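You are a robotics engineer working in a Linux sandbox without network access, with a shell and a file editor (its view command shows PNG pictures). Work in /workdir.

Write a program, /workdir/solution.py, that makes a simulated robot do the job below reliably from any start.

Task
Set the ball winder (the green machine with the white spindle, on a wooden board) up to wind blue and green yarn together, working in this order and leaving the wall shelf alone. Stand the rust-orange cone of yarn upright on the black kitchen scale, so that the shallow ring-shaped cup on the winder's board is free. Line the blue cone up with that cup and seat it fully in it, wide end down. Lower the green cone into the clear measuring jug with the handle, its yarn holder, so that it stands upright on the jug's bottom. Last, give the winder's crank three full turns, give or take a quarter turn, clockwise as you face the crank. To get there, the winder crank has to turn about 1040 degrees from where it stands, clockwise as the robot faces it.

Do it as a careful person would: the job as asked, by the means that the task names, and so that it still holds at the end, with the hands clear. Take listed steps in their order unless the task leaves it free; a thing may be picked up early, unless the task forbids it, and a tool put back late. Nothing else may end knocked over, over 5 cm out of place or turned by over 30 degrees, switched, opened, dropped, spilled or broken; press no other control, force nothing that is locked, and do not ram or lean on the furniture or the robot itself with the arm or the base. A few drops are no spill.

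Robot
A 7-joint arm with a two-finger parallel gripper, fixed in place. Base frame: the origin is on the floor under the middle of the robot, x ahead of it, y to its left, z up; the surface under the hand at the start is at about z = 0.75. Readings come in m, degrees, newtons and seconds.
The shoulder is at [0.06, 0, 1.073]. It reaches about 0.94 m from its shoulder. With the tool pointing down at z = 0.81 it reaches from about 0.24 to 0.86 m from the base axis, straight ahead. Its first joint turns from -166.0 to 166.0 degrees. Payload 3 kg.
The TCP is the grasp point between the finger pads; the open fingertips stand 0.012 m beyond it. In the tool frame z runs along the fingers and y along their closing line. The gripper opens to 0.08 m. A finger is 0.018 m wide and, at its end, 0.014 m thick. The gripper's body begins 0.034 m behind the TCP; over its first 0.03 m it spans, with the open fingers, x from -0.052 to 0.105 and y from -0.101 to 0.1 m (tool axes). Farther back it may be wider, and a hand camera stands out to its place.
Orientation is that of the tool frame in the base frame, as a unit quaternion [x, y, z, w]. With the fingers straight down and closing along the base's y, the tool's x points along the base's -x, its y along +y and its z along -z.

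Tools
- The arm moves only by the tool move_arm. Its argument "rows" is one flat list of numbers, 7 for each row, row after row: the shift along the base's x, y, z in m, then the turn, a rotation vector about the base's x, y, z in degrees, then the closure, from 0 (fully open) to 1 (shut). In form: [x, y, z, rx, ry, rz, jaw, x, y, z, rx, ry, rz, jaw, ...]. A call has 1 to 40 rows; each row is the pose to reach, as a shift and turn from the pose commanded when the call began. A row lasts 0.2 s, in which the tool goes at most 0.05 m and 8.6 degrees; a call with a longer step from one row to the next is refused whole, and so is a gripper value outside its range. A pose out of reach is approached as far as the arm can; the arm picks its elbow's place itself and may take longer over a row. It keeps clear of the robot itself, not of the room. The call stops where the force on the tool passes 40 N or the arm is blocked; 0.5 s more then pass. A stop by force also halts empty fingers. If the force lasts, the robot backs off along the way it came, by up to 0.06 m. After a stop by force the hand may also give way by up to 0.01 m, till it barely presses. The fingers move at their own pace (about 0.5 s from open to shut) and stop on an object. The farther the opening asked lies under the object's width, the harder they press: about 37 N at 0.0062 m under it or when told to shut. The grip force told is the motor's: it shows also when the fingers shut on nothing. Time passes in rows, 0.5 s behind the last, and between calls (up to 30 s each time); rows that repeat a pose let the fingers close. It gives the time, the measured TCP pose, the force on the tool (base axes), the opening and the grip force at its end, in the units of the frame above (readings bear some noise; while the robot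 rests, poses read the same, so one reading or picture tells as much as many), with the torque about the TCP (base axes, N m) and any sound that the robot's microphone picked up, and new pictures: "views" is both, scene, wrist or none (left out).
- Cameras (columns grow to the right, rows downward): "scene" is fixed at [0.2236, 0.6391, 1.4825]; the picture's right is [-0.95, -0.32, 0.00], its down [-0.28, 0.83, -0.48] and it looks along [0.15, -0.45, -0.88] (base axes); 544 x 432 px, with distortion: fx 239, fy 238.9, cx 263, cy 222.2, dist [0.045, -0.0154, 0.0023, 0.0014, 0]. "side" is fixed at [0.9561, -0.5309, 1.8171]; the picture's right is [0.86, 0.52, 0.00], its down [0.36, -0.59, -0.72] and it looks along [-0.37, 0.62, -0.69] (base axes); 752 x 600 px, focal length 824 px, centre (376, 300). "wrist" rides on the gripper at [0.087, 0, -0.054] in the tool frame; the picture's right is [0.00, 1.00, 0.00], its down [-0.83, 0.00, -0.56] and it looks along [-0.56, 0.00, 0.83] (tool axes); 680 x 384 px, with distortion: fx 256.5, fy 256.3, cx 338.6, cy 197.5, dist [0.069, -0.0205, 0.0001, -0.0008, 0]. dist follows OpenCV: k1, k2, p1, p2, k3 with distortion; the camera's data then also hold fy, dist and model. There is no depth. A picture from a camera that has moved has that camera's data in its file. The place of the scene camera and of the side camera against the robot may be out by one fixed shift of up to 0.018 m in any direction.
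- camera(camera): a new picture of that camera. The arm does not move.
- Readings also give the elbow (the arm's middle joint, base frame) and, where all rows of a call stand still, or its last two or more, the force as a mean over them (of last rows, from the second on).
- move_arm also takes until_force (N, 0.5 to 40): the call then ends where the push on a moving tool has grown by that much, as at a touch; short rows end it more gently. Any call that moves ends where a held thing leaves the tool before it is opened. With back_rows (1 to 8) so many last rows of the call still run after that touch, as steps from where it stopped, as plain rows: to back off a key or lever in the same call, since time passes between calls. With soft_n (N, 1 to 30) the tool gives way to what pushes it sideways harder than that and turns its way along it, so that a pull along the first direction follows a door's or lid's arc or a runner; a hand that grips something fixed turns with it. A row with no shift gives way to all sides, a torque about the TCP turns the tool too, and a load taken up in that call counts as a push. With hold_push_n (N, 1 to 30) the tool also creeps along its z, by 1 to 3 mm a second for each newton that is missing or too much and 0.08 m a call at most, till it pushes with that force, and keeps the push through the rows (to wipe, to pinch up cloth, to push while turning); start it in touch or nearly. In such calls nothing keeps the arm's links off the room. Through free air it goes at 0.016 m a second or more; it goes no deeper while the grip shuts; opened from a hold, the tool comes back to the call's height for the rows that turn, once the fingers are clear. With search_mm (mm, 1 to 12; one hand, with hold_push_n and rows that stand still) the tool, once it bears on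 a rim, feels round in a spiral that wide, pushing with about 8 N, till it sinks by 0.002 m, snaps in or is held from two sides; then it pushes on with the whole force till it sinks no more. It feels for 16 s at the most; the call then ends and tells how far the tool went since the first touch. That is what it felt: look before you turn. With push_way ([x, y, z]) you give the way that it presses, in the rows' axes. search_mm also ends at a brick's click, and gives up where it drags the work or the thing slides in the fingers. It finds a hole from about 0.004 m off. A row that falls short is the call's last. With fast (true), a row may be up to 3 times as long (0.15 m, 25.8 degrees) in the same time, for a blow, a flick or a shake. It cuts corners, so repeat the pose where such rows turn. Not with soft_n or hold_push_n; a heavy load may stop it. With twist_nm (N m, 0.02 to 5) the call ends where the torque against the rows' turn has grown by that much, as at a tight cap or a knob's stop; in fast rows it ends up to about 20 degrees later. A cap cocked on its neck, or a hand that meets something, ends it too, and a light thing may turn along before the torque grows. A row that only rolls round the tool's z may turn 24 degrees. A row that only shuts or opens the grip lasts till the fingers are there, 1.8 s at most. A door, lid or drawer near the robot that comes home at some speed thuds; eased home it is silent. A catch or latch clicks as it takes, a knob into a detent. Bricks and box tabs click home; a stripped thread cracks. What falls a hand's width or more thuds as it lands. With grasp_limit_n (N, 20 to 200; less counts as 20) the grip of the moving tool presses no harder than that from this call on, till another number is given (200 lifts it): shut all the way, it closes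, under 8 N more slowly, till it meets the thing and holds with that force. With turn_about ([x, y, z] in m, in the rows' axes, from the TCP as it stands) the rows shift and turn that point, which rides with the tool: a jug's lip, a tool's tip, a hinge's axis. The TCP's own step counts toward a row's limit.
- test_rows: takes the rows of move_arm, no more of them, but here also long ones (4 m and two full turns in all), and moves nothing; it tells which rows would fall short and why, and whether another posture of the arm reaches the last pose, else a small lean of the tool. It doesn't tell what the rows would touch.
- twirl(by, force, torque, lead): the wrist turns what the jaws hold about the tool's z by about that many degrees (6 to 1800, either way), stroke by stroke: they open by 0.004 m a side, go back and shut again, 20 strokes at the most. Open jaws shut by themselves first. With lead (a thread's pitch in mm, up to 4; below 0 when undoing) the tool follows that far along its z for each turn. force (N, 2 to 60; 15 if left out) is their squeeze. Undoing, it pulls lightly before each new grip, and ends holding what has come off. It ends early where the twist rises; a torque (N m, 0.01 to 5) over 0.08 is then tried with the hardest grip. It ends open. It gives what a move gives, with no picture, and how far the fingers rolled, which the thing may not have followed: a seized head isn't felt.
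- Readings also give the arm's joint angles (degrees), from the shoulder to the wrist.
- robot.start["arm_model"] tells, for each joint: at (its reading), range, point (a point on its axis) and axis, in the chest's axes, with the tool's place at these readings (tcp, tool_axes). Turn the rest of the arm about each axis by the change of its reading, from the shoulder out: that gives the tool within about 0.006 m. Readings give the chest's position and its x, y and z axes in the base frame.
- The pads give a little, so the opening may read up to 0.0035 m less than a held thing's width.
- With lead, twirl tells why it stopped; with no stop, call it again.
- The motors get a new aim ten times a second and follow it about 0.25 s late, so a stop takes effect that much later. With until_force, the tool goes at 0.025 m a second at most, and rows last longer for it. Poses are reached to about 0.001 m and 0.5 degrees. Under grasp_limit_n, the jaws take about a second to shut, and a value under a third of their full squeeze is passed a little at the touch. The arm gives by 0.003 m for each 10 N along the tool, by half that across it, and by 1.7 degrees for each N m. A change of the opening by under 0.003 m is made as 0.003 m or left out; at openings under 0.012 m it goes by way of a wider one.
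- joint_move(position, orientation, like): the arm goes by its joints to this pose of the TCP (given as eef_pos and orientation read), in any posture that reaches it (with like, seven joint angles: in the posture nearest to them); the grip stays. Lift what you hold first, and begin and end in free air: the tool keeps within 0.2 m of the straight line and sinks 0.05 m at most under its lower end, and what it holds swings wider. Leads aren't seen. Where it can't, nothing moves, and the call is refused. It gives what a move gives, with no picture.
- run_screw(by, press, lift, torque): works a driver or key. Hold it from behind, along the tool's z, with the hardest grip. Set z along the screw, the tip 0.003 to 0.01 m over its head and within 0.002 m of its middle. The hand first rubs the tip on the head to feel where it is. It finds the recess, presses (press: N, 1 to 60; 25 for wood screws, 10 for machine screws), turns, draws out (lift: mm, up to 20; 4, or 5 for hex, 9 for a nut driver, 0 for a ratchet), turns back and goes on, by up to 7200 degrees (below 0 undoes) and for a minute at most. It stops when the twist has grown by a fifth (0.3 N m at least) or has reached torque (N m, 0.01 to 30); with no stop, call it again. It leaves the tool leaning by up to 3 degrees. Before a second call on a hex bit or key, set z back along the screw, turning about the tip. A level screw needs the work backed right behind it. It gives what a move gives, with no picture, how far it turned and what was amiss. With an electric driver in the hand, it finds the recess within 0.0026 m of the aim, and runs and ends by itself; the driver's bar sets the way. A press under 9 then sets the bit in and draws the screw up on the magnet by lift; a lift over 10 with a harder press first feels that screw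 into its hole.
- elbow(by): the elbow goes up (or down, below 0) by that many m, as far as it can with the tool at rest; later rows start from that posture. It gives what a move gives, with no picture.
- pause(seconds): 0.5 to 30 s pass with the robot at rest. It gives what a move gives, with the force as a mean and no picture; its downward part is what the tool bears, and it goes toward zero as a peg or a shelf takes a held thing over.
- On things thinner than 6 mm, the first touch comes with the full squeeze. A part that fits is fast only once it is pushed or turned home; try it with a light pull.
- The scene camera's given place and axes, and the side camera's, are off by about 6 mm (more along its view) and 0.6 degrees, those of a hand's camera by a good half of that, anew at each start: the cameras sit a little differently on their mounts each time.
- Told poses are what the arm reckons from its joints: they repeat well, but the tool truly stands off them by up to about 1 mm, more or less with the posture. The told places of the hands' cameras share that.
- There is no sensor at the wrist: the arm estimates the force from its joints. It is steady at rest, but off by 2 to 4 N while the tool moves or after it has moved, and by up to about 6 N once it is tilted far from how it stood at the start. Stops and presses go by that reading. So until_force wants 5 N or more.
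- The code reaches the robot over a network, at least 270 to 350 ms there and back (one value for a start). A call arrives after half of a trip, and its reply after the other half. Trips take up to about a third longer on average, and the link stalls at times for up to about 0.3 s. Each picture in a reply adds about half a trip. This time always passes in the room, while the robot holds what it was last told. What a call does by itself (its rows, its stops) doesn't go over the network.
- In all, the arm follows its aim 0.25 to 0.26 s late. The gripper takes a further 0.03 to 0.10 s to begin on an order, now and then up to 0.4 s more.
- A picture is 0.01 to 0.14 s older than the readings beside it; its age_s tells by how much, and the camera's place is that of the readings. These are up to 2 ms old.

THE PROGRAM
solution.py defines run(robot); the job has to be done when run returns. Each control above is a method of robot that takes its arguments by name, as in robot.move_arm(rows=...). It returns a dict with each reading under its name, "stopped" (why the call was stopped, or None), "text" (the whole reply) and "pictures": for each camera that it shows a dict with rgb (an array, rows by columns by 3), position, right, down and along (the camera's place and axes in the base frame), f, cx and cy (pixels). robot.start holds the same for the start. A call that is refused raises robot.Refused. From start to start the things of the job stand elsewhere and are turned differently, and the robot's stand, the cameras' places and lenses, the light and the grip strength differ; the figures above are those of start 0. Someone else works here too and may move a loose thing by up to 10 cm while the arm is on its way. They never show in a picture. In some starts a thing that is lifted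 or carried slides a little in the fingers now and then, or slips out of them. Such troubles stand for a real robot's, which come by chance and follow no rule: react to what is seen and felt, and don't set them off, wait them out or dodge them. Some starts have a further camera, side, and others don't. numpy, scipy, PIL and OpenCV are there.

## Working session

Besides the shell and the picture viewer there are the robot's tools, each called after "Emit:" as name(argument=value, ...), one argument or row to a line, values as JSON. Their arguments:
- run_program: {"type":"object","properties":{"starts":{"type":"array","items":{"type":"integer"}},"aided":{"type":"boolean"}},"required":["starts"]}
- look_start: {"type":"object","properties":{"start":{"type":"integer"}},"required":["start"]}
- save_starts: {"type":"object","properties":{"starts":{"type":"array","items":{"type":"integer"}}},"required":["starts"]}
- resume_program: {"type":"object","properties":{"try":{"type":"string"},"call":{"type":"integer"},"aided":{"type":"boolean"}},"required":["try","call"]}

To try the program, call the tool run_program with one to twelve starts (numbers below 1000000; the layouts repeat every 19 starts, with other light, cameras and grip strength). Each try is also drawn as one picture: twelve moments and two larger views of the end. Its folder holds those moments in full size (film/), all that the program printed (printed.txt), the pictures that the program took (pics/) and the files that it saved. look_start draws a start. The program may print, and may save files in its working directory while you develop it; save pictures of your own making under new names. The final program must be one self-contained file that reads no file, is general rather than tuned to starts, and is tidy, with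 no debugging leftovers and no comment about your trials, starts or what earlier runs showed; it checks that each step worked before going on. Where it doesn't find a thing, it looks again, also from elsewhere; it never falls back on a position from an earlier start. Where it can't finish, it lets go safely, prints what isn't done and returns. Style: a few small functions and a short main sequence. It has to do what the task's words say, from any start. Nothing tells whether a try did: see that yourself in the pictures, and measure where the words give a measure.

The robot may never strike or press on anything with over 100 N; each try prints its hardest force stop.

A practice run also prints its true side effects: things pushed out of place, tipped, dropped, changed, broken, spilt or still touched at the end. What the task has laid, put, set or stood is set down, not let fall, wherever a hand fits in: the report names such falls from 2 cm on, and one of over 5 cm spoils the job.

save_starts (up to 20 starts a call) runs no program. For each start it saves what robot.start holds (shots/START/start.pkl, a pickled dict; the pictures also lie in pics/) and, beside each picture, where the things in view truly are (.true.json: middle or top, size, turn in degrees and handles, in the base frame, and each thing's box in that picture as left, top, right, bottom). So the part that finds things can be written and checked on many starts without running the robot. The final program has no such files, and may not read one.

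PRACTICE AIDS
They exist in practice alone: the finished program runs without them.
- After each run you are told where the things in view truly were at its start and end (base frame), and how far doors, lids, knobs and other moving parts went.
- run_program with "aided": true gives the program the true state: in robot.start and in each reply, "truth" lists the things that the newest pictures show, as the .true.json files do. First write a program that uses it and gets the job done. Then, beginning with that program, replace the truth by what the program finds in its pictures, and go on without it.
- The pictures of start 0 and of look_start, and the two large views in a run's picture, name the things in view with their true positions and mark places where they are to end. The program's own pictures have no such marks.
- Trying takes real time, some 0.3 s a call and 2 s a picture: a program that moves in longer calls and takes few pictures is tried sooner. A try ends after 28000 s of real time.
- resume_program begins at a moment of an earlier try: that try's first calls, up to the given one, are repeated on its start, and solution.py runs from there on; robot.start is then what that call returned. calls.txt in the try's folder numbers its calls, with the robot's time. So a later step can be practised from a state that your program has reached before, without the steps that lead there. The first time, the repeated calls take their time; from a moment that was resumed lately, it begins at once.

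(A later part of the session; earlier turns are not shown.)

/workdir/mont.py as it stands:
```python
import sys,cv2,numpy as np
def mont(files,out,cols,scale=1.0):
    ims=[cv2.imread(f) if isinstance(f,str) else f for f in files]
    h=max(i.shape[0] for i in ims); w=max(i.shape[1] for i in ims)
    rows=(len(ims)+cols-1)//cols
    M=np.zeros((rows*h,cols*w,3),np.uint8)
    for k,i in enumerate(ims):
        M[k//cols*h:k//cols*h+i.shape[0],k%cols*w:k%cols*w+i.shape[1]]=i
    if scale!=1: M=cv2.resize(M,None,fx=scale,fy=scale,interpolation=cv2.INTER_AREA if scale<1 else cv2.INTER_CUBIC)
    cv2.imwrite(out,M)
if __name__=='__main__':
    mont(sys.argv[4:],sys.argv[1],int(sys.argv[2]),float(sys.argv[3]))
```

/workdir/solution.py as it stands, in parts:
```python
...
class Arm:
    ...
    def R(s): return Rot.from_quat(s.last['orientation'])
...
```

View /workdir/v/a.png

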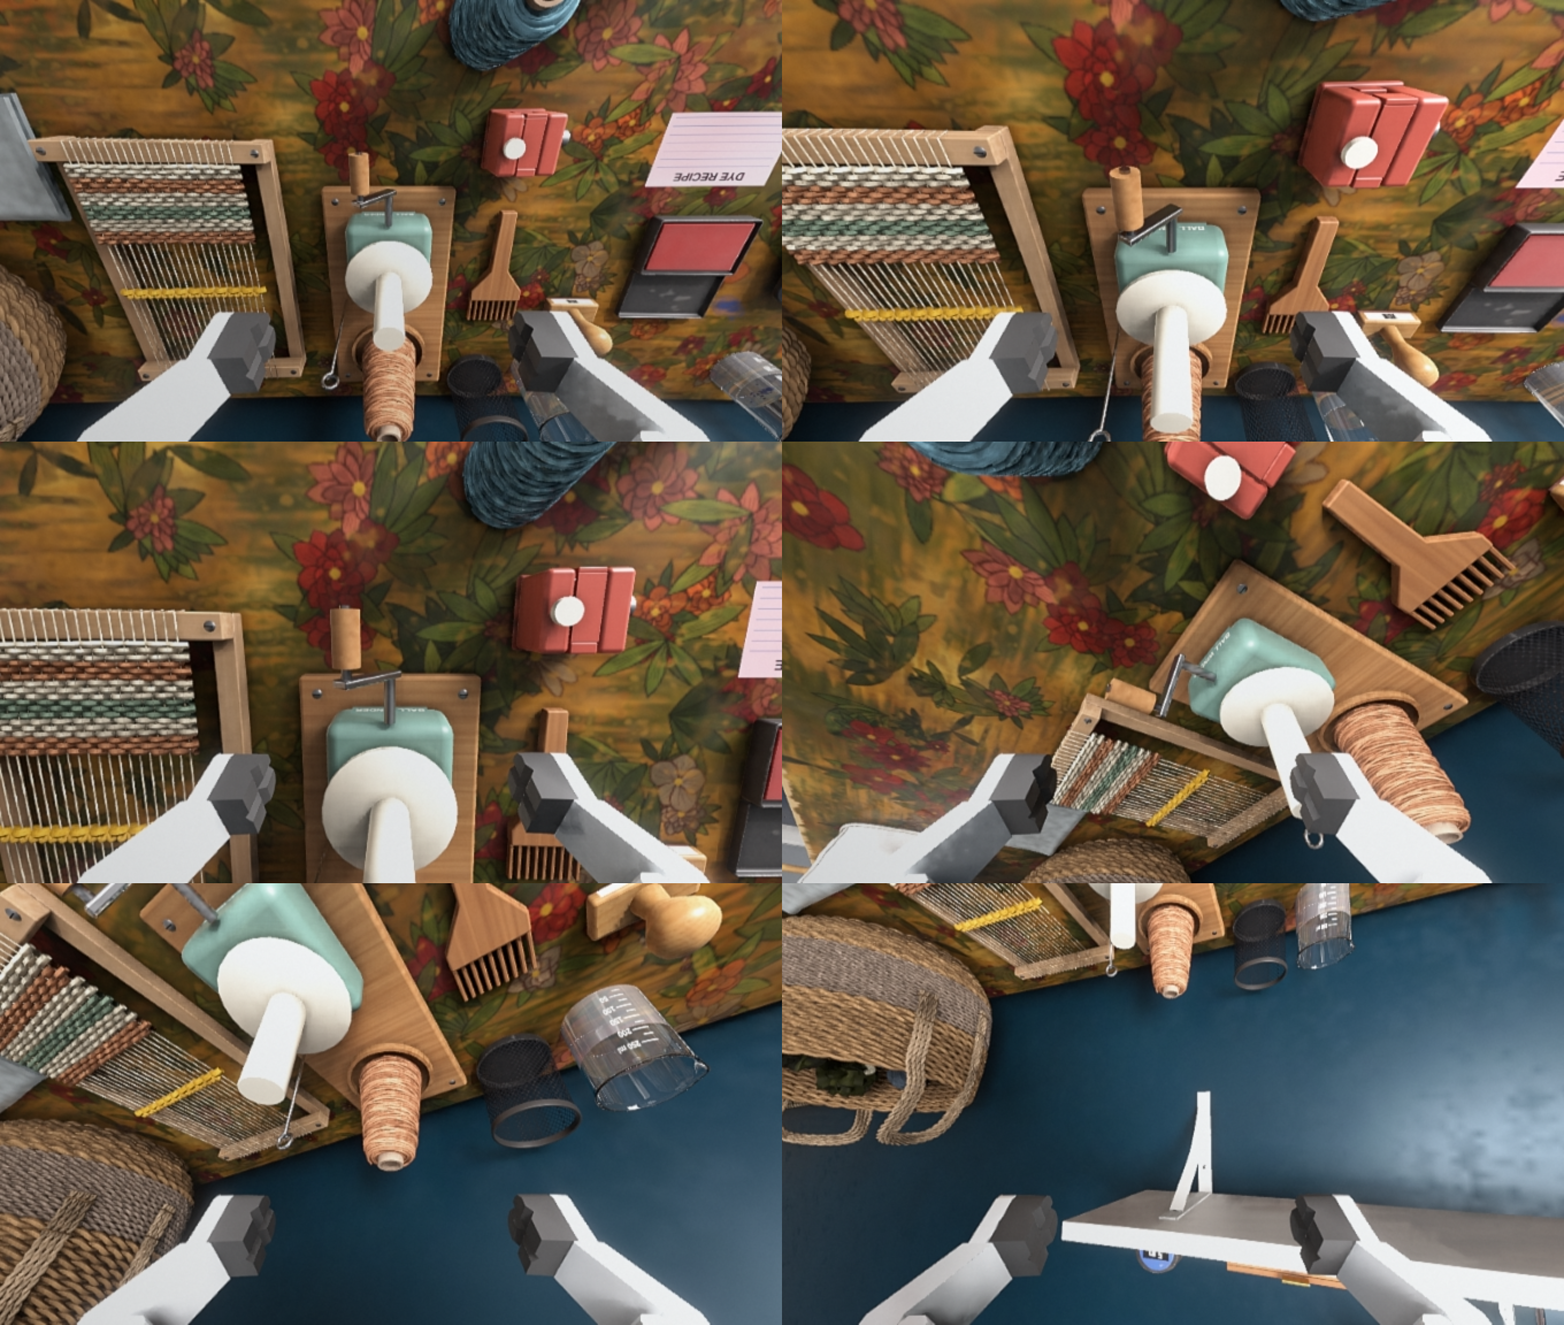

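View /workdir/v/b.png

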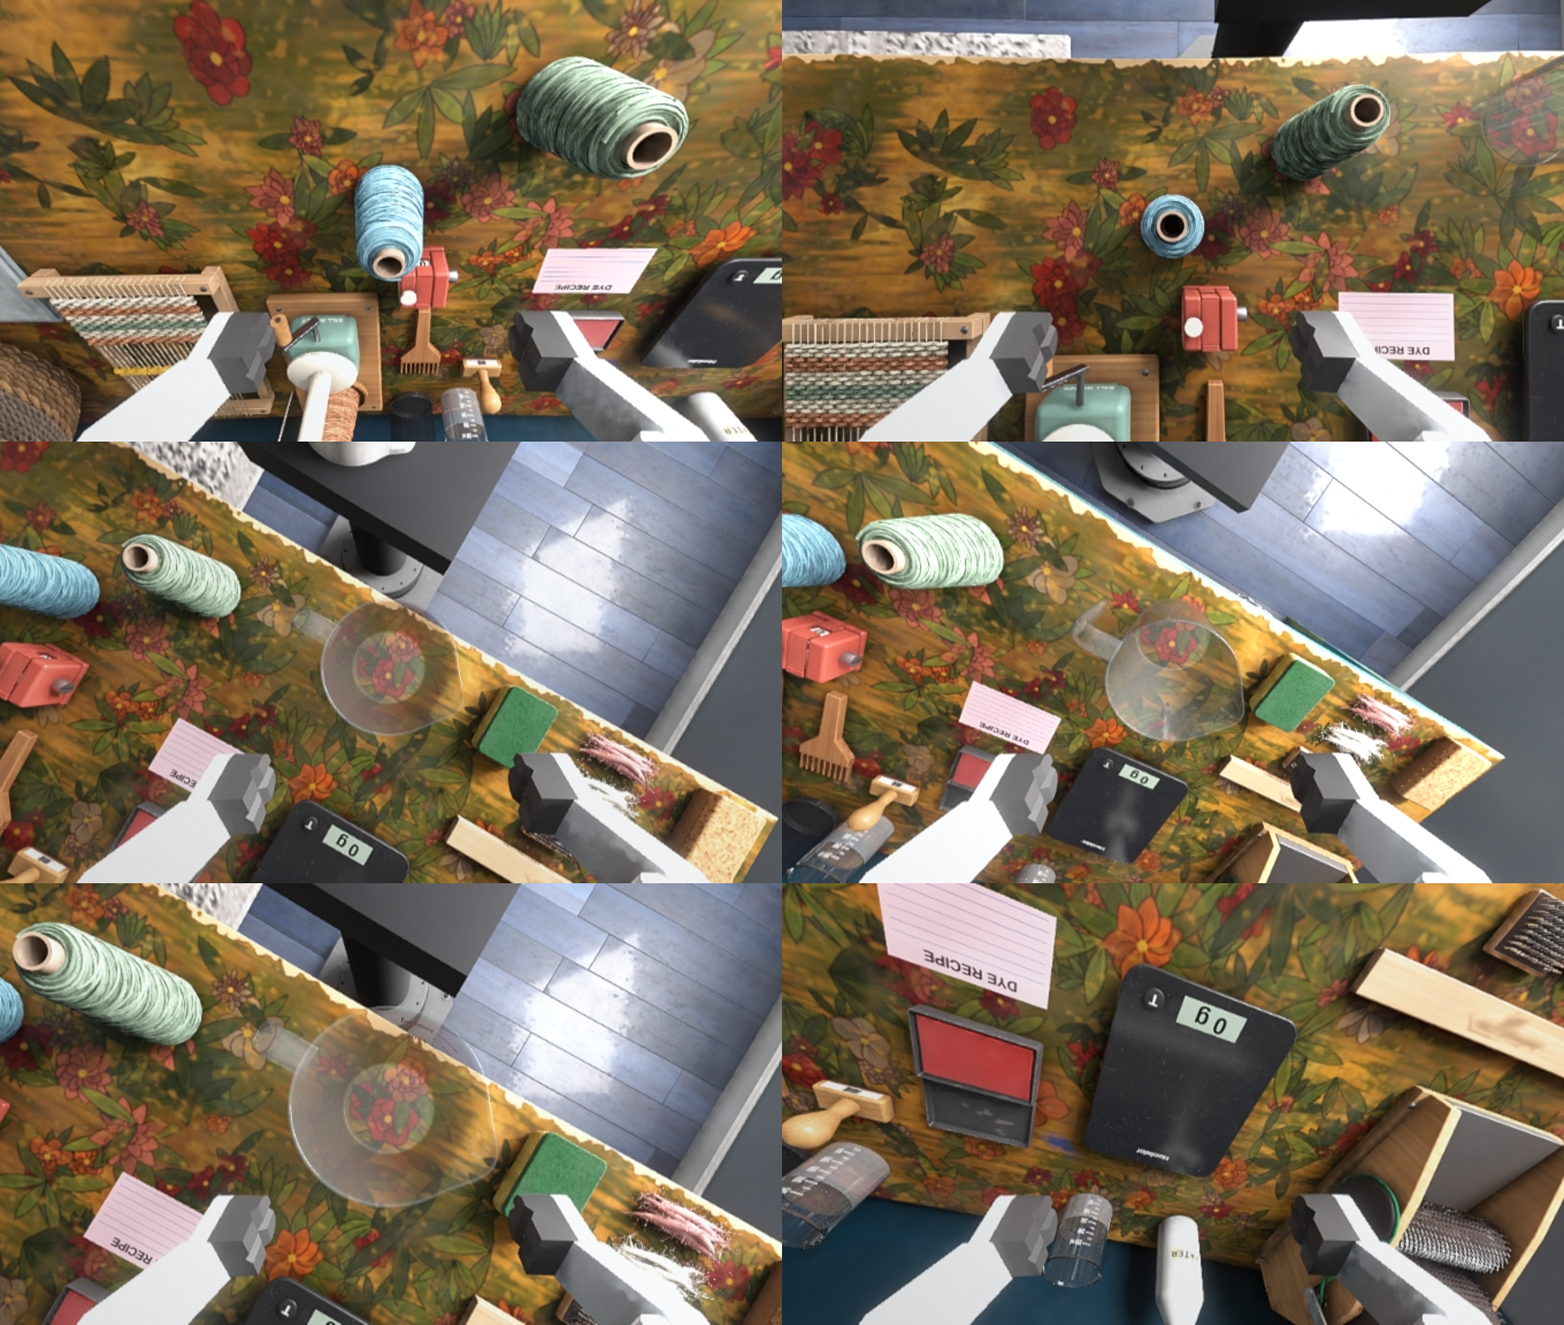

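```bash
cd /workdir; cat > cam.py <<'E'
import numpy as np, cv2, json, pickle, glob
def load(png):
    c=json.load(open(png[:-4]+'.json')); c={k:(np.array(v) if isinstance(v,list) else v) for k,v in c.items()}
    c['rgb']=cv2.imread(png)[:,:,::-1].copy(); return c
def KD(c):
    return np.array([[c['f'],0,c['cx']],[0,c.get('fy',c['f']),c['cy']],[0,0,1.]]),np.array(c.get('dist',np.zeros(5)),float)
def axes(c): return np.array([c['right'],c['down'],c['along']])
def proj(c,P):
    P=np.asarray(P,float); q=(P-c['position'])@axes(c).T
    x,y=q[...,0]/q[...,2],q[...,1]/q[...,2]; K,(k1,k2,p1,p2,k3)=KD(c); r=x*x+y*y
    g=1+r*(k1+r*(k2+r*k3))
    return np.stack([K[0,0]*(x*g+2*p1*x*y+p2*(r+2*x*x))+K[0,2],K[1,1]*(y*g+p1*(r+2*y*y)+2*p2*x*y)+K[1,2]],-1)
def ray(c,uv):
    K,D=KD(c); n=cv2.undistortPoints(np.array(uv,float).reshape(-1,1,2),K,D).reshape(-1,2)
    d=np.c_[n,np.ones(len(n))]@axes(c); return d/np.linalg.norm(d,axis=1,keepdims=True)
def atz(c,uv,z):
    d=ray(c,uv); return c['position']+d*((z-c['position'][2])/d[:,2])[:,None]
def tri(obs):
    A=np.zeros((3,3)); b=np.zeros(3)
    for c,uv in obs:
        d=ray(c,uv)[0]; M=np.eye(3)-np.outer(d,d); A+=M; b+=M@c['position']
    p=np.linalg.solve(A,b); return p,[np.round(np.linalg.norm(proj(c,p)-uv),1) for c,uv in obs]
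def circle(ctr,r,n=48,axis=(0,0,1)):
    a=np.array(axis,float); a/=np.linalg.norm(a); e=np.cross(a,[1,0,0] if abs(a[0])<.9 else [0,1,0]); e/=np.linalg.norm(e); f=np.cross(a,e)
    t=np.linspace(0,2*np.pi,n+1)[:,None]; return np.array(ctr)+r*(np.cos(t)*e+np.sin(t)*f)
def crop(c,ctr,half=60,s=4,curves=(),grid=False):
    u,v=np.round(proj(c,ctr) if len(ctr)==3 else ctr).astype(int)
    M=np.array([[s,0,-(u-half)*s],[0,s,-(v-half)*s]],float)
    im=cv2.warpAffine(c['rgb'][:,:,::-1],M,(2*half*s,2*half*s),flags=cv2.INTER_CUBIC)
    for P in curves:
        q=proj(c,P)*s+M[:,2]; cv2.polylines(im,[np.round(q*8).astype(np.int32)],False,(0,255,255),1,cv2.LINE_AA,3)
    if grid:
        for x in range((u-half)//20*20+20,u+half,20): cv2.putText(im,str(x),(int(x*s+M[0,2]),12),0,.4,(255,255,0)); cv2.line(im,(int(x*s+M[0,2]),0),(int(x*s+M[0,2]),20),(255,255,0))
        for y in range((v-half)//20*20+20,v+half,20): cv2.putText(im,str(y),(2,int(y*s+M[1,2])),0,.4,(255,255,0)); cv2.line(im,(0,int(y*s+M[1,2])),(20,int(y*s+M[1,2])),(255,255,0))
    return im
E
cat > t1.py <<'E'
from cam import *
C=[load(f) for f in sorted(glob.glob('runs/002_start12/pics/*wrist.png'))[1:]]
def A(k,x,y): return C[k],np.array([(x-782*(k%2))/1.15,(y-441.6*((k%6)//2))/1.15])
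def T(n,*o): p,e=tri([A(*i) for i in o]); print(n,p.round(4),'rel',(p-[0.624,-0.28,0]).round(4),e)
T('spindle top',(0,390,339),(1,1173,417),(4,261,1089))
T('guide ring',(0,330,380),(1,1100,437),(3,1314,841),(4,285,1140),(5,1112,972))
T('rust top',(0,390,435),(4,390,1162),(5,1170,993),(3,1452,832))
T('board FL',(0,323,187),(1,1083,189),(2,301,676))
T('board FR',(0,455,187),(1,1263,191),(2,481,676),(3,1237,561))
T('board BR',(0,440,389),(1,1232,391),(3,1467,704),(4,468,1088))
T('screw FR',(0,445,198),(1,1243,210),(2,464,692),(3,1242,587))
T('screw FL',(0,333,199),(1,1100,209),(2,318,692))
T('key',(0,514,149),(1,1358,153),(2,568,611),(3,1223,478))
T('handle end',(1,1124,171),(2,345,607),(0,358,153),(3,1110,686))
T('axle end',(1,1172,212),(2,391,675),(0,387,194),(3,1181,661))
T('loom corner',(0,270,142),(1,1000,128),(2,240,613),(3,1090,697))
T('mesh top',(4,538,1126),(5,1262,974))
T('beaker top',(4,650,1083),(5,1324,958))
T('blue top',(6,388,262),(7,1171,225))
T('green top',(6,652,150),(7,1365,110),(8,142,560),(9,879,555),(10,36,953))
c=C[5]
for n,x,y,z in [('shelf front low corner',1062,1221,1.205),('shelf front top corner',1063,1240,1.23),('shelf back',1150,1190,1.205),('bracket tip',1165,1217,1.2),('bracket back',1205,1192,1.205)]:
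    print(n,atz(c,A(5,x,y)[1],z).round(3))
for n,x,y in [('bracket bottom',1203,1092),('strut low',1200,1150)]:
    d=ray(c,A(5,x,y)[1])[0]; print(n,(c['position']+d*(0.95-c['position'][0])/d[0]).round(3))
print('wall base',atz(C[4],[A(4,300,1170)[1],A(4,700,1010)[1]],0.75))
print('table edge',atz(C[7],[A(7,900,60)[1],A(7,1400,58)[1]],0.75))
E
python3 t1.py
```

```text
spindle top [ 0.6838 -0.2785  0.8967] rel [0.0598 0.0015 0.8967] [np.float64(1.9), np.float64(1.8), np.float64(1.3)]
guide ring [ 0.7518 -0.3345  0.8816] rel [ 0.1278 -0.0545  0.8816] [np.float64(0.7), np.float64(3.0), np.float64(4.6), np.float64(1.3), np.float64(0.4)]
rust top [ 0.8328 -0.2758  0.8818] rel [0.2088 0.0042 0.8818] [np.float64(2.0), np.float64(1.7), np.float64(2.0), np.float64(10.3)]
board FL [ 0.6009 -0.3563  0.7505] rel [-0.0231 -0.0763  0.7505] [np.float64(0.9), np.float64(0.4), np.float64(1.0)]
board FR [ 0.5992 -0.2028  0.7586] rel [-0.0248  0.0772  0.7586] [np.float64(1.6), np.float64(1.2), np.float64(0.8), np.float64(1.8)]
board BR [ 0.8955 -0.2021  0.7729] rel [0.2715 0.0779 0.7729] [np.float64(4.2), np.float64(3.2), np.float64(5.5), np.float64(0.6)]
screw FR [ 0.6124 -0.2166  0.7644] rel [-0.0116  0.0634  0.7644] [np.float64(2.7), np.float64(1.8), np.float64(0.7), np.float64(2.9)]
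screw FL [ 0.6116 -0.3406  0.765 ] rel [-0.0124 -0.0606  0.765 ] [np.float64(1.7), np.float64(0.8), np.float64(1.7)]
key [ 0.5489 -0.1649  0.8059] rel [-0.0751  0.1151  0.8059] [np.float64(1.0), np.float64(1.3), np.float64(2.6), np.float64(3.0)]
handle end [ 0.5475 -0.3046  0.833 ] rel [-0.0765 -0.0246  0.833 ] [np.float64(1.3), np.float64(2.9), np.float64(0.8), np.float64(2.8)]
axle end [ 0.5923 -0.2792  0.8029] rel [-3.170e-02  8.000e-04  8.029e-01] [np.float64(0.3), np.float64(2.3), np.float64(1.7), np.float64(2.5)]
loom corner [ 0.5506 -0.4062  0.7517] rel [-0.0734 -0.1262  0.7517] [np.float64(0.1), np.float64(4.5), np.float64(3.4), np.float64(3.4)]
mesh top [ 0.8712 -0.1441  0.8596] rel [0.2472 0.1359 0.8596] [np.float64(1.1), np.float64(0.8)]
beaker top [ 0.857  -0.0631  0.8587] rel [0.233  0.2169 0.8587] [np.float64(3.0), np.float64(1.6)]
blue top [ 0.4471 -0.1891  0.8638] rel [-0.1769  0.0909  0.8638] [np.float64(0.1), np.float64(0.1)]
green top [ 0.3575 -0.0362  0.8693] rel [-0.2665  0.2438  0.8693] [np.float64(1.7), np.float64(0.8), np.float64(3.0), np.float64(3.9), np.float64(1.6)]
shelf front low corner [[ 0.714 -0.372  1.205]]
shelf front top corner [[ 0.725 -0.378  1.23 ]]
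shelf back [[ 0.945 -0.363  1.205]]
bracket tip [[ 0.749 -0.255  1.2  ]]
bracket back [[ 0.958 -0.258  1.205]]
bracket bottom [ 0.95  -0.257  1.021]
strut low [ 0.95  -0.265  1.129]
wall base [[ 1.00413402 -0.59142308  0.75      ]
 [ 0.92270794  0.02396716  0.75      ]]
table edge [[ 0.25427813 -0.50448028  0.75      ]
 [ 0.25236366  0.07662775  0.75      ]]
```

```bash
cd /workdir; cat > t2.py <<'E'
from cam import *
from mont import mont
C=[load(f) for f in sorted(glob.glob('runs/002_start12/pics/*wrist.png'))[1:]]
def cone(x,y,z): return [circle([x,y,z+h],r) for h,r in [(0.0,.036),(.108,.024),(.118,.014)]]
ims=[]
ims.append(crop(C[10],[0.359,-0.037,0.809],100,3,cone(.359,-.037,.75)))
ims.append(crop(C[6],[0.359,-0.037,0.809],100,3,cone(.359,-.037,.75)))
ims.append(crop(C[3],[0.835,-.28,0.82],100,3,cone(.835,-.28,.766)+[circle([.835,-.28,.778],.043)]))
ims.append(crop(C[4],[0.835,-.28,0.80],75,4))
j=[circle([.332,.213,.754],.045),circle([.332,.213,.895],.06)]
ims.append(crop(C[10],[0.332,.213,0.82],150,2,j))
ims.append(crop(C[9],[0.332,.213,0.82],100,3,j))
mont(ims,'v/a.png',3,0.85)
E
python3 t2.py
```

```text
(no output)
```

View /workdir/v/a.png

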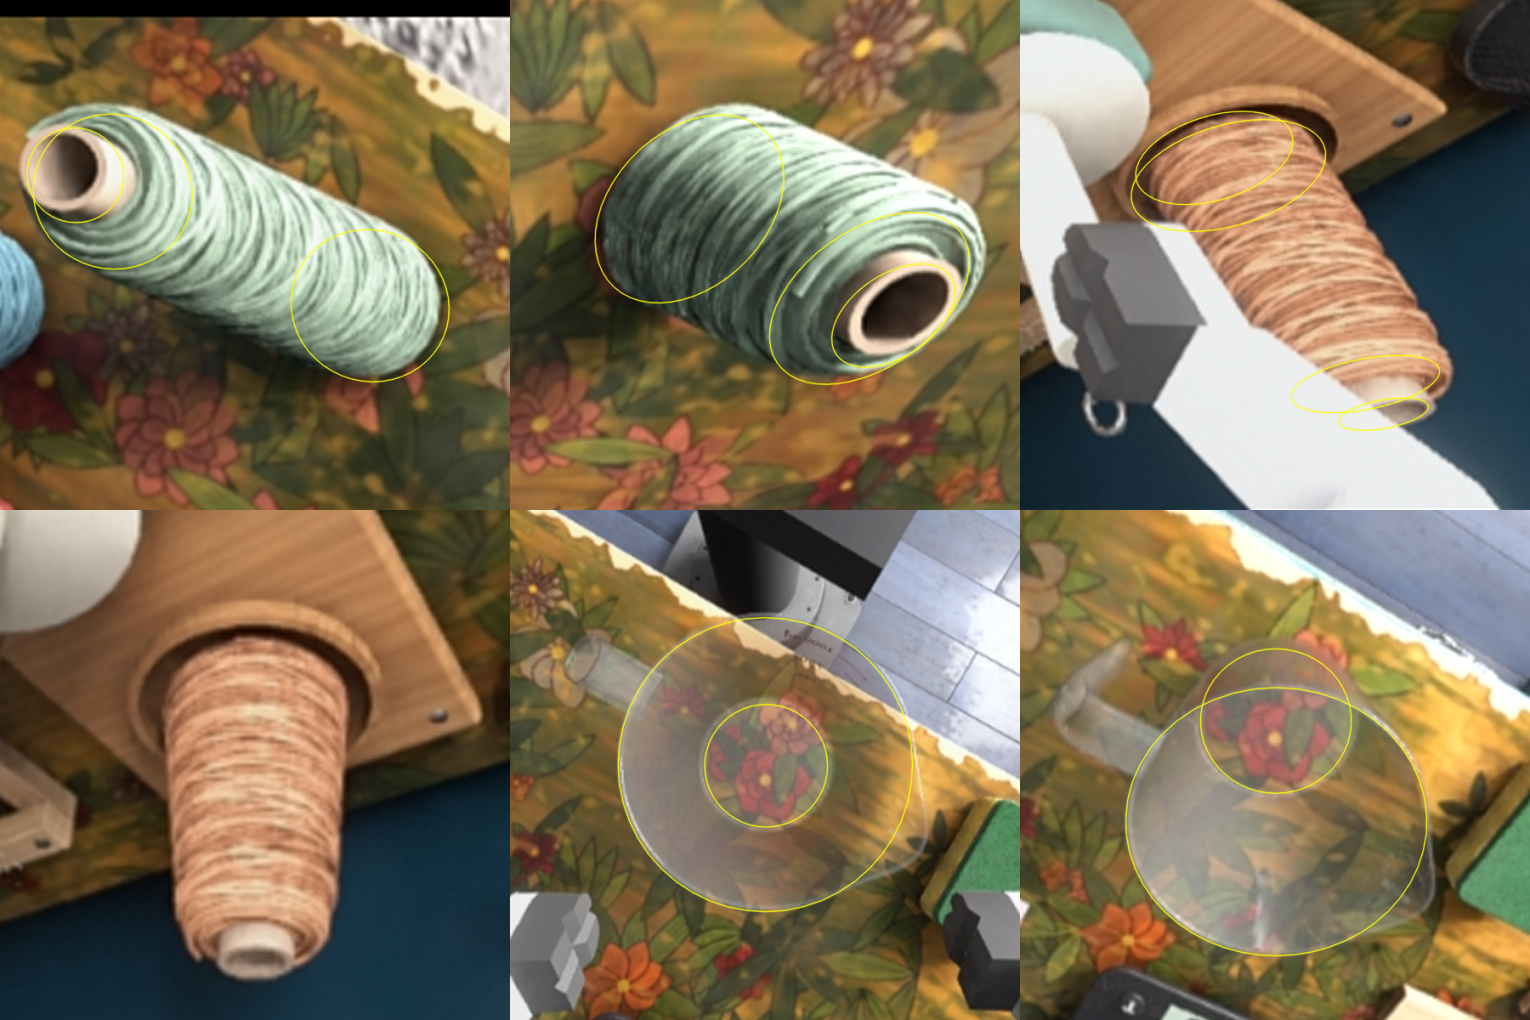

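```bash
cd /workdir; cat > lib1.py <<'E'
import numpy as np, cv2, pickle
from scipy.spatial.transform import Rotation as Rot
SH=np.array([0.06,0.])
def att(yaw,tilt,lean=0):
    return Rot.from_euler('ZXY',[yaw,lean,180-tilt],degrees=True)
def bearing(p): return np.degrees(np.arctan2(p[1],p[0]-0.06))
def unit(a): a=np.radians(a); return np.array([np.cos(a),np.sin(a),0])
UP=np.array([0,0,1.])
class Arm:
    def __init__(s,robot,ang=(0,0,0)):
        s.r=robot; s.last=robot.start; s.jaw=0.; s.log=[]
        s.p=np.array(s.last['eef_pos']); s.R=Rot.from_quat(s.last['orientation']); s.a=np.array(ang,float)
    def send(s,poses,**kw):
        for k in range(0,len(poses),20):
            part=poses[k:k+20]; rows=[]
            for p,a in part: rows+=[*(p-s.p),*(att(*a)*s.R.inv()).as_rotvec(degrees=True),s.jaw]
            L=s.last=s.r.move_arm(rows=[float(x) for x in rows],**kw)
            s.p,s.a=part[-1]; s.R=att(*s.a)
            m=np.array(L['eef_pos']); Rm=Rot.from_quat(L['orientation'])
            print(f"t{L['clock']:.1f}",s.p.round(3),s.a.round(),'err',((m-s.p)*1000).round(1),round(np.degrees((Rm*s.R.inv()).magnitude()),1),L['stopped'],'F',L['wrist_force'],'w',L['gripper_width'],L['grip_force'],'q',np.round(L['joint angles']).astype(int).tolist())
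            if L['stopped']:
                print(L['text']); s.p,s.R=m,Rm; return False
        return True
    def go(s,p=None,a=None,step=0.04,arc=False,**kw):
        p=s.p if p is None else np.array(p,float); a=s.a if a is None else np.array(a,float)
        n=int(max(1,np.ceil(np.linalg.norm(p-s.p)*(1.2 if arc else 1)/step),np.ceil(np.linalg.norm(a-s.a)/6.5)))
        P=[]
        for t in np.arange(1,n+1)/n:
            q=s.p+(p-s.p)*t
            if arc:
                r=np.hypot(*(s.p[:2]-SH))*(1-t)+np.hypot(*(p[:2]-SH))*t
                q[:2]=SH+r*unit(bearing(s.p)*(1-t)+bearing(p)*t)[:2]
            P.append((q,s.a+(a-s.a)*t))
        return s.send(P+P[-1:],**kw)
    def grip(s,w,**kw):
        s.jaw=1-w/0.08; s.send([(s.p,s.a)]*4,**kw)
    def pic(s,cam='wrist'):
        r=s.r.camera(camera=cam); s.log.append((cam,r['pictures'][cam],s.last['eef_pos'],s.last['orientation'],r.get('truth')))
        for o in r.get('truth',[]):
            if o['name']=='cone of yarn' and o['centre'][2]<1.2: print('      cone',o['centre'],o['tilt'],end='')
            if o['name']=='winder crank': print('      crank',o['now'],o['handles'],end='')
        print()
        return r['pictures'][cam]
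    def save(s): pickle.dump(s.log,open('log.pkl','wb'))
E
cat lib1.py > solution.py; cat >> solution.py <<'E'
def run(robot):
    a=Arm(robot)
    T={}
    for o in robot.start['truth']: T.setdefault(o['name'],[]).append(o)
    piv=np.array(T['winder crank'][0]['pivot']); cup=np.array(T['cone cup of the ball winder'][0]['top'])
    pan=np.array(T['kitchen scale pan'][0]['top'])
    jug=np.array(T['dye jug'][0]['top']); rust,blue,green=[np.array(o['centre'])-0.059*UP for o in T['cone of yarn']][:3]
    G=0.092
    b=bearing(cup); U=unit(b)
    a.go(cup-0.3*U+0.3*UP,(b+180,-45,0),arc=True); a.pic()
    a.go(cup-0.05*U+0.19*UP); a.pic(); a.pic('side')
    a.go(cup+G*UP+0.04*(UP-U)); a.go(cup+G*UP,step=0.015,until_force=10); a.pic(); a.pic('side')
    a.grip(0); a.pic()
    a.go(a.p+0.05*UP,step=0.015); a.pic()
    a.go(cup-0.07*U+0.24*UP,step=0.02);a.pic('side')
    a.go(pan+0.24*UP-0.05*unit(bearing(pan)),(bearing(pan)+180,-45,0),arc=True); a.pic()
    a.go(pan+(G+0.015)*UP,step=0.025); a.pic()
    a.go(pan+(G-0.01)*UP,until_force=6); a.pic(); a.grip(0.08); a.pic()
    a.go(a.p+0.1*UP-0.07*unit(bearing(pan))); a.pic()
    y=bearing(blue)+90
    a.go(blue+0.25*UP,(y,-45,0),arc=True); a.pic()
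    a.go(blue+G*UP+0.04*(UP+unit(y))); a.go(blue+G*UP,step=0.015); a.grip(0); a.pic(); a.pic('side')
    a.go(a.p+0.15*UP,step=0.025)
    a.go(cup-0.07*U+0.24*UP,(b+180,-45,0),arc=True); a.pic()
    a.go(cup+(G+0.03)*UP,step=0.025); a.pic()
    a.go(cup+(G-0.01)*UP,until_force=6); a.pic(); a.grip(0.08); a.pic()
    a.go(a.p+0.1*UP-0.07*U); a.pic()
    y=bearing(green)
    a.go(green+0.25*UP,(y,0,0),arc=True); a.pic()
    a.go(green+0.11*UP,step=0.025); a.grip(0); a.pic()
    a.go(a.p+0.18*UP,step=0.025); a.pic()
    a.go(jug+0.29*UP,(bearing(jug),0,0),arc=True); a.pic()
    a.go(jug+0.13*UP,step=0.025); a.pic(); a.pic('side')
    a.go(jug+0.10*UP,until_force=6); a.pic(); a.grip(0.06); a.pic()
    a.go(a.p+0.12*UP,step=0.025); a.pic()
    a.save()
E
```

```text
(no output)
```

Emit:
run_program(
  starts=[17],
  aided=true,
)

```text
start 17: the program crashed; ended at 62 s after 37 calls; force stops 0; side effects: cone blue was dropped, not set down; picture: runs/003_start17/film.png
truly, at the start (base frame, m): cone of yarn middle [0.717, 0.605, 0.825], turned -45.0 degrees; kitchen scale pan top [0.196, 0.875, 0.768], turned -45.0 degrees; cone of yarn middle [0.218, 0.39, 0.809], turned 8.0 degrees; cone cup of the ball winder top [0.717, 0.605, 0.766], turned -45.0 degrees; cone of yarn middle [0.292, 0.518, 0.809], turned -88.0 degrees; dye jug top [0.089, 0.539, 0.754], turned 34.0 degrees; winder crank middle [0.548, 0.408, 0.83], turned to 40.0 degrees (shut 0.0, open 360.0); measuring jug middle [0.101, 0.547, 0.822], turned 34.0 degrees
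truly, at the end (base frame, m): cone of yarn middle [0.196, 0.876, 0.827], turned -6.0 degrees; kitchen scale pan top [0.196, 0.875, 0.768], turned -45.0 degrees; cone of yarn middle [0.347, 0.569, 0.779], turned 44.0 degrees; cone cup of the ball winder top [0.717, 0.605, 0.766], turned -45.0 degrees; cone of yarn middle [0.292, 0.518, 0.809], turned -88.0 degrees; dye jug top [0.089, 0.539, 0.754], turned 34.0 degrees; winder crank middle [0.548, 0.408, 0.83], turned to 40.0 degrees (shut 0.0, open 360.0); counter key middle [0.44, 0.479, 0.807], slid to -0.0 (shut 0.0, open 0.005); number wheel middle [0.422, 0.492, 0.777], turned to 35.6 degrees (shut 0.0, open 360.0); row counter middle [0.428, 0.492, 0.775], turned -45.0 degrees; winder spindle middle [0.611, 0.499, 0.838], turned to 200.0 degrees (shut 0.0, open 360.0); weaving comb middle [0.53, 0.615, 0.755], turned -45.0 degrees; stirring stick middle [0.578, 0.645, 1.235], turned -45.0 degrees; rubber stamp middle [0.502, 0.729, 0.789], turned -45.0 degrees; index card middle [0.279, 0.661, 0.75], turned -45.0 degrees; ink pad middle [0.374, 0.771, 0.758], turned -45.0 degrees
truly, parts that move: winder crank turns from 0 (shut) to 360 (open) degrees: 40 at the start, 40 to 40 on the way, 40 at the end; counter key slides from 0 (shut) to 5 (open) mm: -0 at the start, -0 to -0 on the way, -0 at the end; number wheel turns from 0 (shut) to 360 (open) degrees: -0 at the start, -0 to 35.6 on the way, 35.6 at the end; kitchen scale tare button slides from 0 (shut) to 2 (open) mm: -0 at the start, -0 to -0 on the way, -0 at the end; winder spindle turns from 0 (shut) to 360 (open) degrees: 200 at the start, 200 to 200 on the way, 200 at the end; yellow weft row slides from 0 (shut) to 90 (open) mm: 60 at the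 start, 60 to 60 on the way, 60 at the end; carder feed roller turns from 0 (shut) to 360 (open) degrees: 0 at the start, 0 to 0 on the way, 0 at the end
 0.] err [-0.5 -0.1 -0.6] 0.4 None F [-1.1, -0.2, 1.7] w 0.0798 0.1 q [95, 14, -13, 142, -54, 52, -31]
t54.1 [0.218 0.39  0.842] [158. -45.   0.] err [ 0.  -0.5 -0.1] 0.5 None F [-2.1, 0.5, 0.6] w 0.0538 33.3 q [95, 14, -13, 142, -54, 52, -31]
      cone [0.196, 0.876, 0.827] 0      cone [0.218, 0.389, 0.809] 0      cone [0.292, 0.518, 0.809] 0      crank 40.0 [[0.543, 0.396, 0.837]]
      cone [0.196, 0.876, 0.827] 0      cone [0.218, 0.389, 0.809] 0      cone [0.292, 0.518, 0.809] 0      crank 40.0 [[0.543, 0.396, 0.837]]
t57.8 [0.218 0.39  0.992] [158. -45.   0.] err [-0.2 -0.6  0.3] 0.3 None F [-4.2, 1.0, -1.7] w 0.0538 32.7 q [94, -7, -10, 142, -47, 70, -46]
t60.6 [0.666 0.558 1.006] [223. -45.   0.] err [-217.7  -35.5   -6.3] 27.8 stopped in row 9: the held thing left the tool; the commanded pose is now the measured one F [-0.7, 1.7, 0.1] w 0.0 22.2 q [80, 15, -26, 120, -66, 24, -82]
clock: 60.6
eef_pos: [0.4478, 0.5221, 0.9997]
orientation: [0.915, 0.12, 0.382, -0.048]
wrist_force: [-0.7, 1.7, 0.1]
wrist_torque: [-0.15, 0.04, -0.13]
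gripper_width: 0.0
grip_force: 22.2
joint angles: [79.7, 15.0, -25.9, 120.1, -65.9, 24.1, -81.7]
elbow: [0.1231, 0.144, 1.359]
joints allow a turn about the tool's z of: [290.0, -130.0]
chest position: [-0.0001, 0.0001, 1.0729]
chest axes: [[1.0, -0.0001, 0.0], [0.0001, 1.0, 0.0], [0.0, 0.0, 1.0]]
heard: click, thud
stopped in row 9: the held thing left the tool; the commanded pose is now the measured one
      cone [0.196, 0.876, 0.827] 0      cone [0.347, 0.569, 0.779] 96      cone [0.292, 0.518, 0.809] 0      crank 40.0 [[0.543, 0.396, 0.837]]
Traceback (most recent call last):
  File "solution.py", line 69, in run
    a.go(cup+(G+0.03)*UP,step=0.025); a.pic()
    ~~~~^^^^^^^^^^^^^^^^^^^^^^^^^^^^
  File "solution.py", line 34, in go
    return s.send(P+P[-1:],**kw)
           ~~~~~~^^^^^^^^^^^^^^^
  File "solution.py", line 17, in send
    L=s.last=s.r.move_arm(rows=[float(x) for x in rows],**kw)
             ~~~~~~~~~~~~^^^^^^^^^^^^^^^^^^^^^^^^^^^^^^^^^^^^
Refused: row 1 steps farther than a row can; nothing moved
```

```bash
cd /workdir; cut -c1-200 runs/003_start17/printed.txt | head -62
```

```text
t4.8 [0.25  0.506 1.101] [127. -26.   0.] err [ 0.5 -0.4 -0.1] 0.2 None F [-3.1, 1.3, 0.7] w 0.08 0.1 q [57, 8, 21, 104, -22, 87, -44]
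t9.3 [0.496 0.402 1.066] [223. -45.   0.] err [-0.5  0.4 -0.2] 0.2 None F [-1.2, 1.5, 1.3] w 0.08 0.1 q [47, -1, -7, 141, -10, -5, -171]
      cone [0.717, 0.605, 0.825] 0      cone [0.218, 0.39, 0.809] 0      cone [0.292, 0.518, 0.809] 0      crank 40.0 [[0.543, 0.396, 0.837]]
t12.4 [0.68  0.571 0.956] [223. -45.   0.] err [-0.3  0.1 -0.4] 0.4 None F [-1.2, 0.0, 0.6] w 0.08 0.0 q [40, 48, 2, 83, -10, 5, -172]
      cone [0.717, 0.605, 0.825] 0      cone [0.218, 0.39, 0.809] 0      cone [0.292, 0.518, 0.809] 0      crank 40.0 [[0.543, 0.396, 0.837]]
      cone [0.717, 0.605, 0.825] 0      cone [0.218, 0.39, 0.809] 0      cone [0.292, 0.518, 0.809] 0      crank 40.0 [[0.543, 0.396, 0.837]]
t15.1 [0.688 0.578 0.898] [223. -45.   0.] err [-0.6  0.7 -0.3] 0.2 None F [0.1, 1.9, -0.7] w 0.08 0.1 q [40, 56, 2, 77, -11, 2, -171]
t18.4 [0.717 0.605 0.858] [223. -45.   0.] err [-0.7  0.6 -0.1] 0.4 None F [-1.5, 0.4, 1.0] w 0.08 0.0 q [40, 71, 4, 55, -11, 9, -173]
      cone [0.717, 0.605, 0.825] 0      cone [0.218, 0.39, 0.809] 0      cone [0.292, 0.518, 0.809] 0      crank 40.0 [[0.543, 0.396, 0.837]]
      cone [0.717, 0.605, 0.825] 0      cone [0.218, 0.39, 0.809] 0      cone [0.292, 0.518, 0.809] 0      crank 40.0 [[0.543, 0.396, 0.837]]
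t21.7 [0.717 0.605 0.858] [223. -45.   0.] err [-0.5  0.3 -0.1] 0.8 None F [-1.0, -0.4, 1.0] w 0.054 33.5 q [40, 71, 3, 55, -11, 9, -172]
      cone [0.717, 0.605, 0.825] 0      cone [0.218, 0.39, 0.809] 0      cone [0.292, 0.518, 0.809] 0      crank 40.0 [[0.543, 0.396, 0.837]]
t24.2 [0.717 0.605 0.908] [223. -45.   0.] err [-0.1  0.3 -0.6] 0.8 None F [-1.3, 0.3, -1.6] w 0.054 33.2 q [40, 64, 4, 60, -12, 11, -172]
      cone [0.717, 0.606, 0.875] 0      cone [0.218, 0.39, 0.809] 0      cone [0.292, 0.518, 0.809] 0      crank 40.0 [[0.543, 0.396, 0.837]]
t27.2 [0.666 0.558 1.006] [223. -45.   0.] err [-0.5  0.7 -0.3] 0.8 None F [-2.8, 0.3, -2.0] w 0.054 33.1 q [39, 39, 3, 89, -11, 7, -170]
      cone [0.665, 0.558, 0.973] 0      cone [0.218, 0.39, 0.809] 0      cone [0.292, 0.518, 0.809] 0      crank 40.0 [[0.543, 0.396, 0.837]]
t32.3 [0.188 0.826 1.008] [261. -45.   0.] err [-0.9  0.5  0. ] 0.4 None F [1.4, 1.6, -0.6] w 0.054 32.9 q [74, 42, 7, 85, -18, 9, -166]
      cone [0.188, 0.826, 0.975] 0      cone [0.218, 0.39, 0.809] 0      cone [0.292, 0.518, 0.809] 0      crank 40.0 [[0.543, 0.396, 0.837]]
t35.1 [0.196 0.875 0.875] [261. -45.   0.] err [-0.8  0.4 -1.1] 0.4 None F [-0.4, -0.4, 0.1] w 0.054 33.1 q [76, 66, 7, 61, -20, 9, -166]
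      cone [0.196, 0.875, 0.842] 0      cone [0.218, 0.39, 0.809] 0      cone [0.292, 0.518, 0.809] 0      crank 40.0 [[0.543, 0.396, 0.837]]
t37.7 [0.196 0.875 0.85 ] [261. -45.   0.] err [-0.1  1.   9.7] 0.4 stopped in row 1: the force on the tool changed by as much as was asked; the commanded pose now lies on the row's line, as far along
clock: 37.7
eef_pos: [0.1959, 0.876, 0.8597]
orientation: [0.704, 0.599, 0.291, -0.247]
wrist_force: [-1.1, 0.0, 1.3]
wrist_torque: [-0.21, -0.06, 0.15]
gripper_width: 0.054
grip_force: 32.7
joint angles: [75.8, 68.6, 6.9, 58.9, -20.6, 8.3, -165.9]
elbow: [0.13, 0.317, 1.1119]
joints allow a turn about the tool's z of: [330.0, -60.0]
chest position: [-0.0001, 0.0001, 1.0729]
chest axes: [[1.0, 0.0, 0.0], [0.0, 1.0, 0.0], [0.0, 0.0, 1.0]]
stopped in row 1: the force on the tool changed by as much as was asked; the commanded pose now lies on the row's line, as far along as the tool got
      cone [0.196, 0.876, 0.827] 0      cone [0.218, 0.39, 0.809] 0      cone [0.292, 0.518, 0.809] 0      crank 40.0 [[0.543, 0.396, 0.837]]
t40.0 [0.196 0.876 0.86 ] [261. -45.   0.] err [0. 0. 0.] 0.5 None F [-0.7, 1.0, 0.7] w 0.0798 0.1 q [76, 69, 7, 59, -20, 8, -166]
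      cone [0.196, 0.876, 0.827] 0      cone [0.218, 0.39, 0.809] 0      cone [0.292, 0.518, 0.809] 0      crank 40.0 [[0.543, 0.396, 0.837]]
t42.4 [0.185 0.807 0.96 ] [261. -45.   0.] err [-0.5 -0.5 -0.1] 0.4 None F [0.3, 1.4, 0.8] w 0.0798 0.0 q [74, 43, 6, 90, -25, 2, -160]
      cone [0.196, 0.876, 0.827] 0      cone [0.218, 0.39, 0.809] 0      cone [0.292, 0.518, 0.809] 0      crank 40.0 [[0.543, 0.396, 0.837]]
t47.9 [0.218 0.39  1.   ] [158. -45.   0.] err [ 0.3 -0.6  0. ] 0.4 None F [-3.9, 0.5, 2.5] w 0.0798 0.1 q [92, -8, -8, 142, -47, 70, -47]
      cone [0.196, 0.876, 0.827] 0      cone [0.218, 0.39, 0.809] 0      cone [0.292, 0.518, 0.809] 0      crank 40.0 [[0.543, 0.396, 0.837]]
t50.4 [0.181 0.405 0.882] [158. -45.   0.] err [-0.5 -0.3 -0.3] 0.4 None F [-3.2, 1.3, -0.2] w 0.0798 0.1 q [99, 10, -11, 141, -48, 60, -34]
t52.3 [0.218 0.39  0.842] [158. -45.   0.] err [-0.5 -0.1 -0.6] 0.4 None F [-1.1, -0.2, 1.7] w 0.0798 0.1 q [95, 14, -13, 142, -54, 52, -31]
t54.1 [0.218 0.39  0.842] [158. -45.   0.] err [ 0.  -0.5 -0.1] 0.5 None F [-2.1, 0.5, 0.6] w 0.0538 33.3 q [95, 14, -13, 142, -54, 52, -31]
      cone [0.196, 0.876, 0.827] 0      cone [0.218, 0.389, 0.809] 0      cone [0.292, 0.518, 0.809] 0      crank 40.0 [[0.543, 0.396, 0.837]]
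      cone [0.196, 0.876, 0.827] 0      cone [0.218, 0.389, 0.809] 0      cone [0.292, 0.518, 0.809] 0      crank 40.0 [[0.543, 0.396, 0.837]]
t57.8 [0.218 0.39  0.992] [158. -45.   0.] err [-0.2 -0.6  0.3] 0.3 None F [-4.2, 1.0, -1.7] w 0.0538 32.7 q [94, -7, -10, 142, -47, 70, -46]
t60.6 [0.666 0.558 1.006] [223. -45.   0.] err [-217.7  -35.5   -6.3] 27.8 stopped in row 9: the held thing left the tool; the commanded pose is now the measured one F [-0.7, 1.7, 0.1] w 0.0 22.2 q [8
clock: 60.6
eef_pos: [0.4478, 0.5221, 0.9997]
orientation: [0.915, 0.12, 0.382, -0.048]
wrist_force: [-0.7, 1.7, 0.1]
wrist_torque: [-0.15, 0.04, -0.13]
gripper_width: 0.0
grip_force: 22.2
joint angles: [79.7, 15.0, -25.9, 120.1, -65.9, 24.1, -81.7]
elbow: [0.1231, 0.144, 1.359]
joints allow a turn about the tool's z of: [290.0, -130.0]
chest position: [-0.0001, 0.0001, 1.0729]
chest axes: [[1.0, -0.0001, 0.0], [0.0001, 1.0, 0.0], [0.0, 0.0, 1.0]]
heard: click, thud
stopped in row 9: the held thing left the tool; the commanded pose is now the measured one
```

View /workdir/runs/003_start17/film.png

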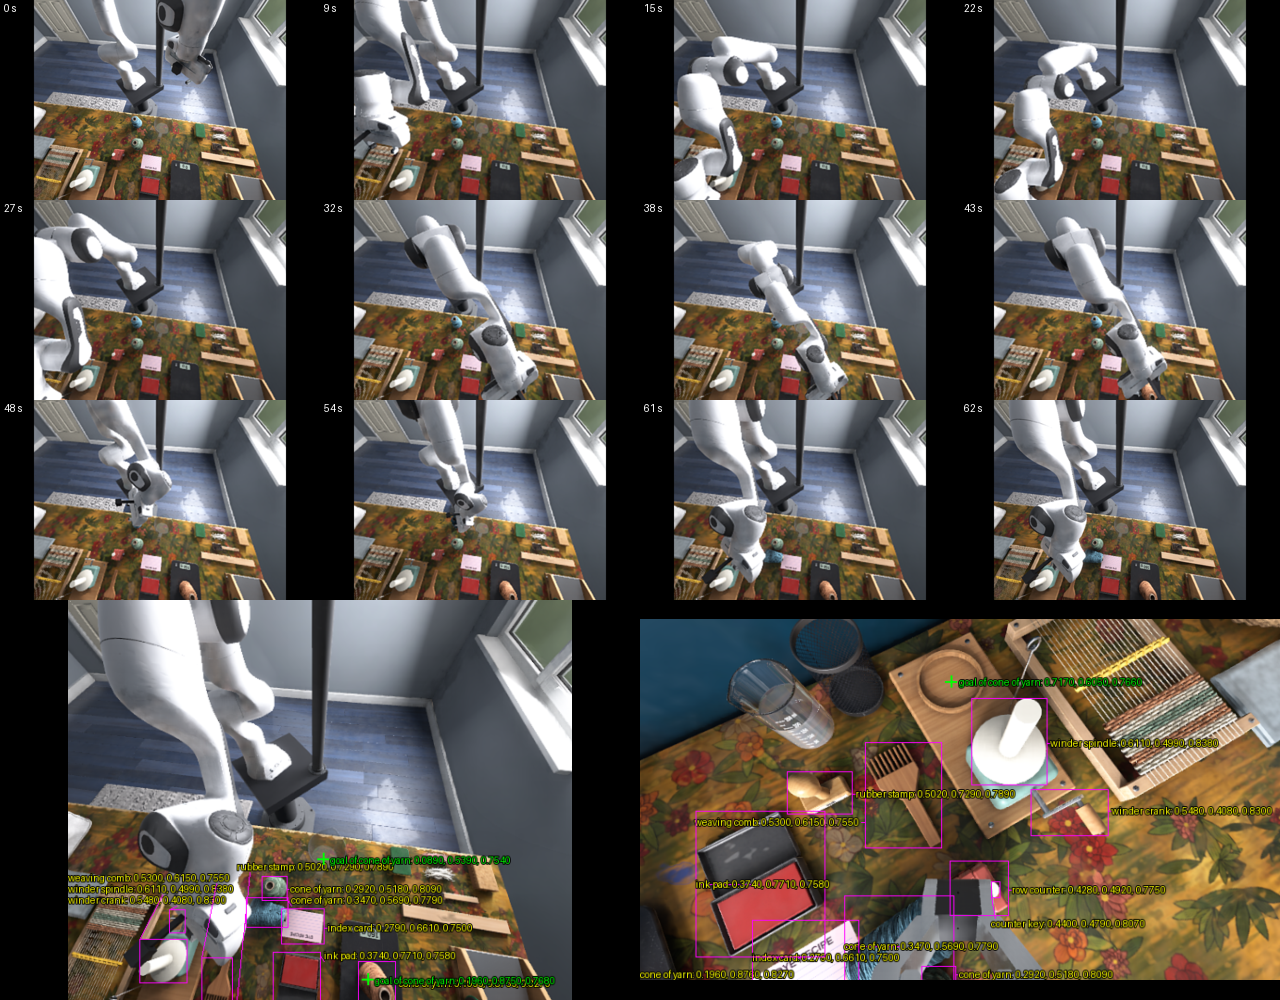

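```bash
cd /workdir; cut -c1-110 runs/003_start17/calls.txt | tail -9
cat lib1.py > solution.py; cat >> solution.py <<'E'
def run(robot):
    a=Arm(robot,(158,-45,0)); a.jaw=1
    cup=np.array([0.717,0.605,0.766]); b=bearing(cup); U=unit(b)
    a.go(a.p+0.15*UP,step=0.025); a.pic()
    p0=a.p; p1=cup-0.07*U+0.24*UP
    for t in np.arange(1,9)/8:
        if not a.go(p0+(p1-p0)*t,(158+65*t,-45,0)): break
        a.pic()
    a.pic()
E
```

```text
28 48.4 s camera
29 50.4 s move_arm
30 52.3 s move_arm
31 54.1 s move_arm
32 54.5 s camera
33 55.1 s camera
34 57.8 s move_arm
35 60.6 s move_arm
36 61.0 s camera
```

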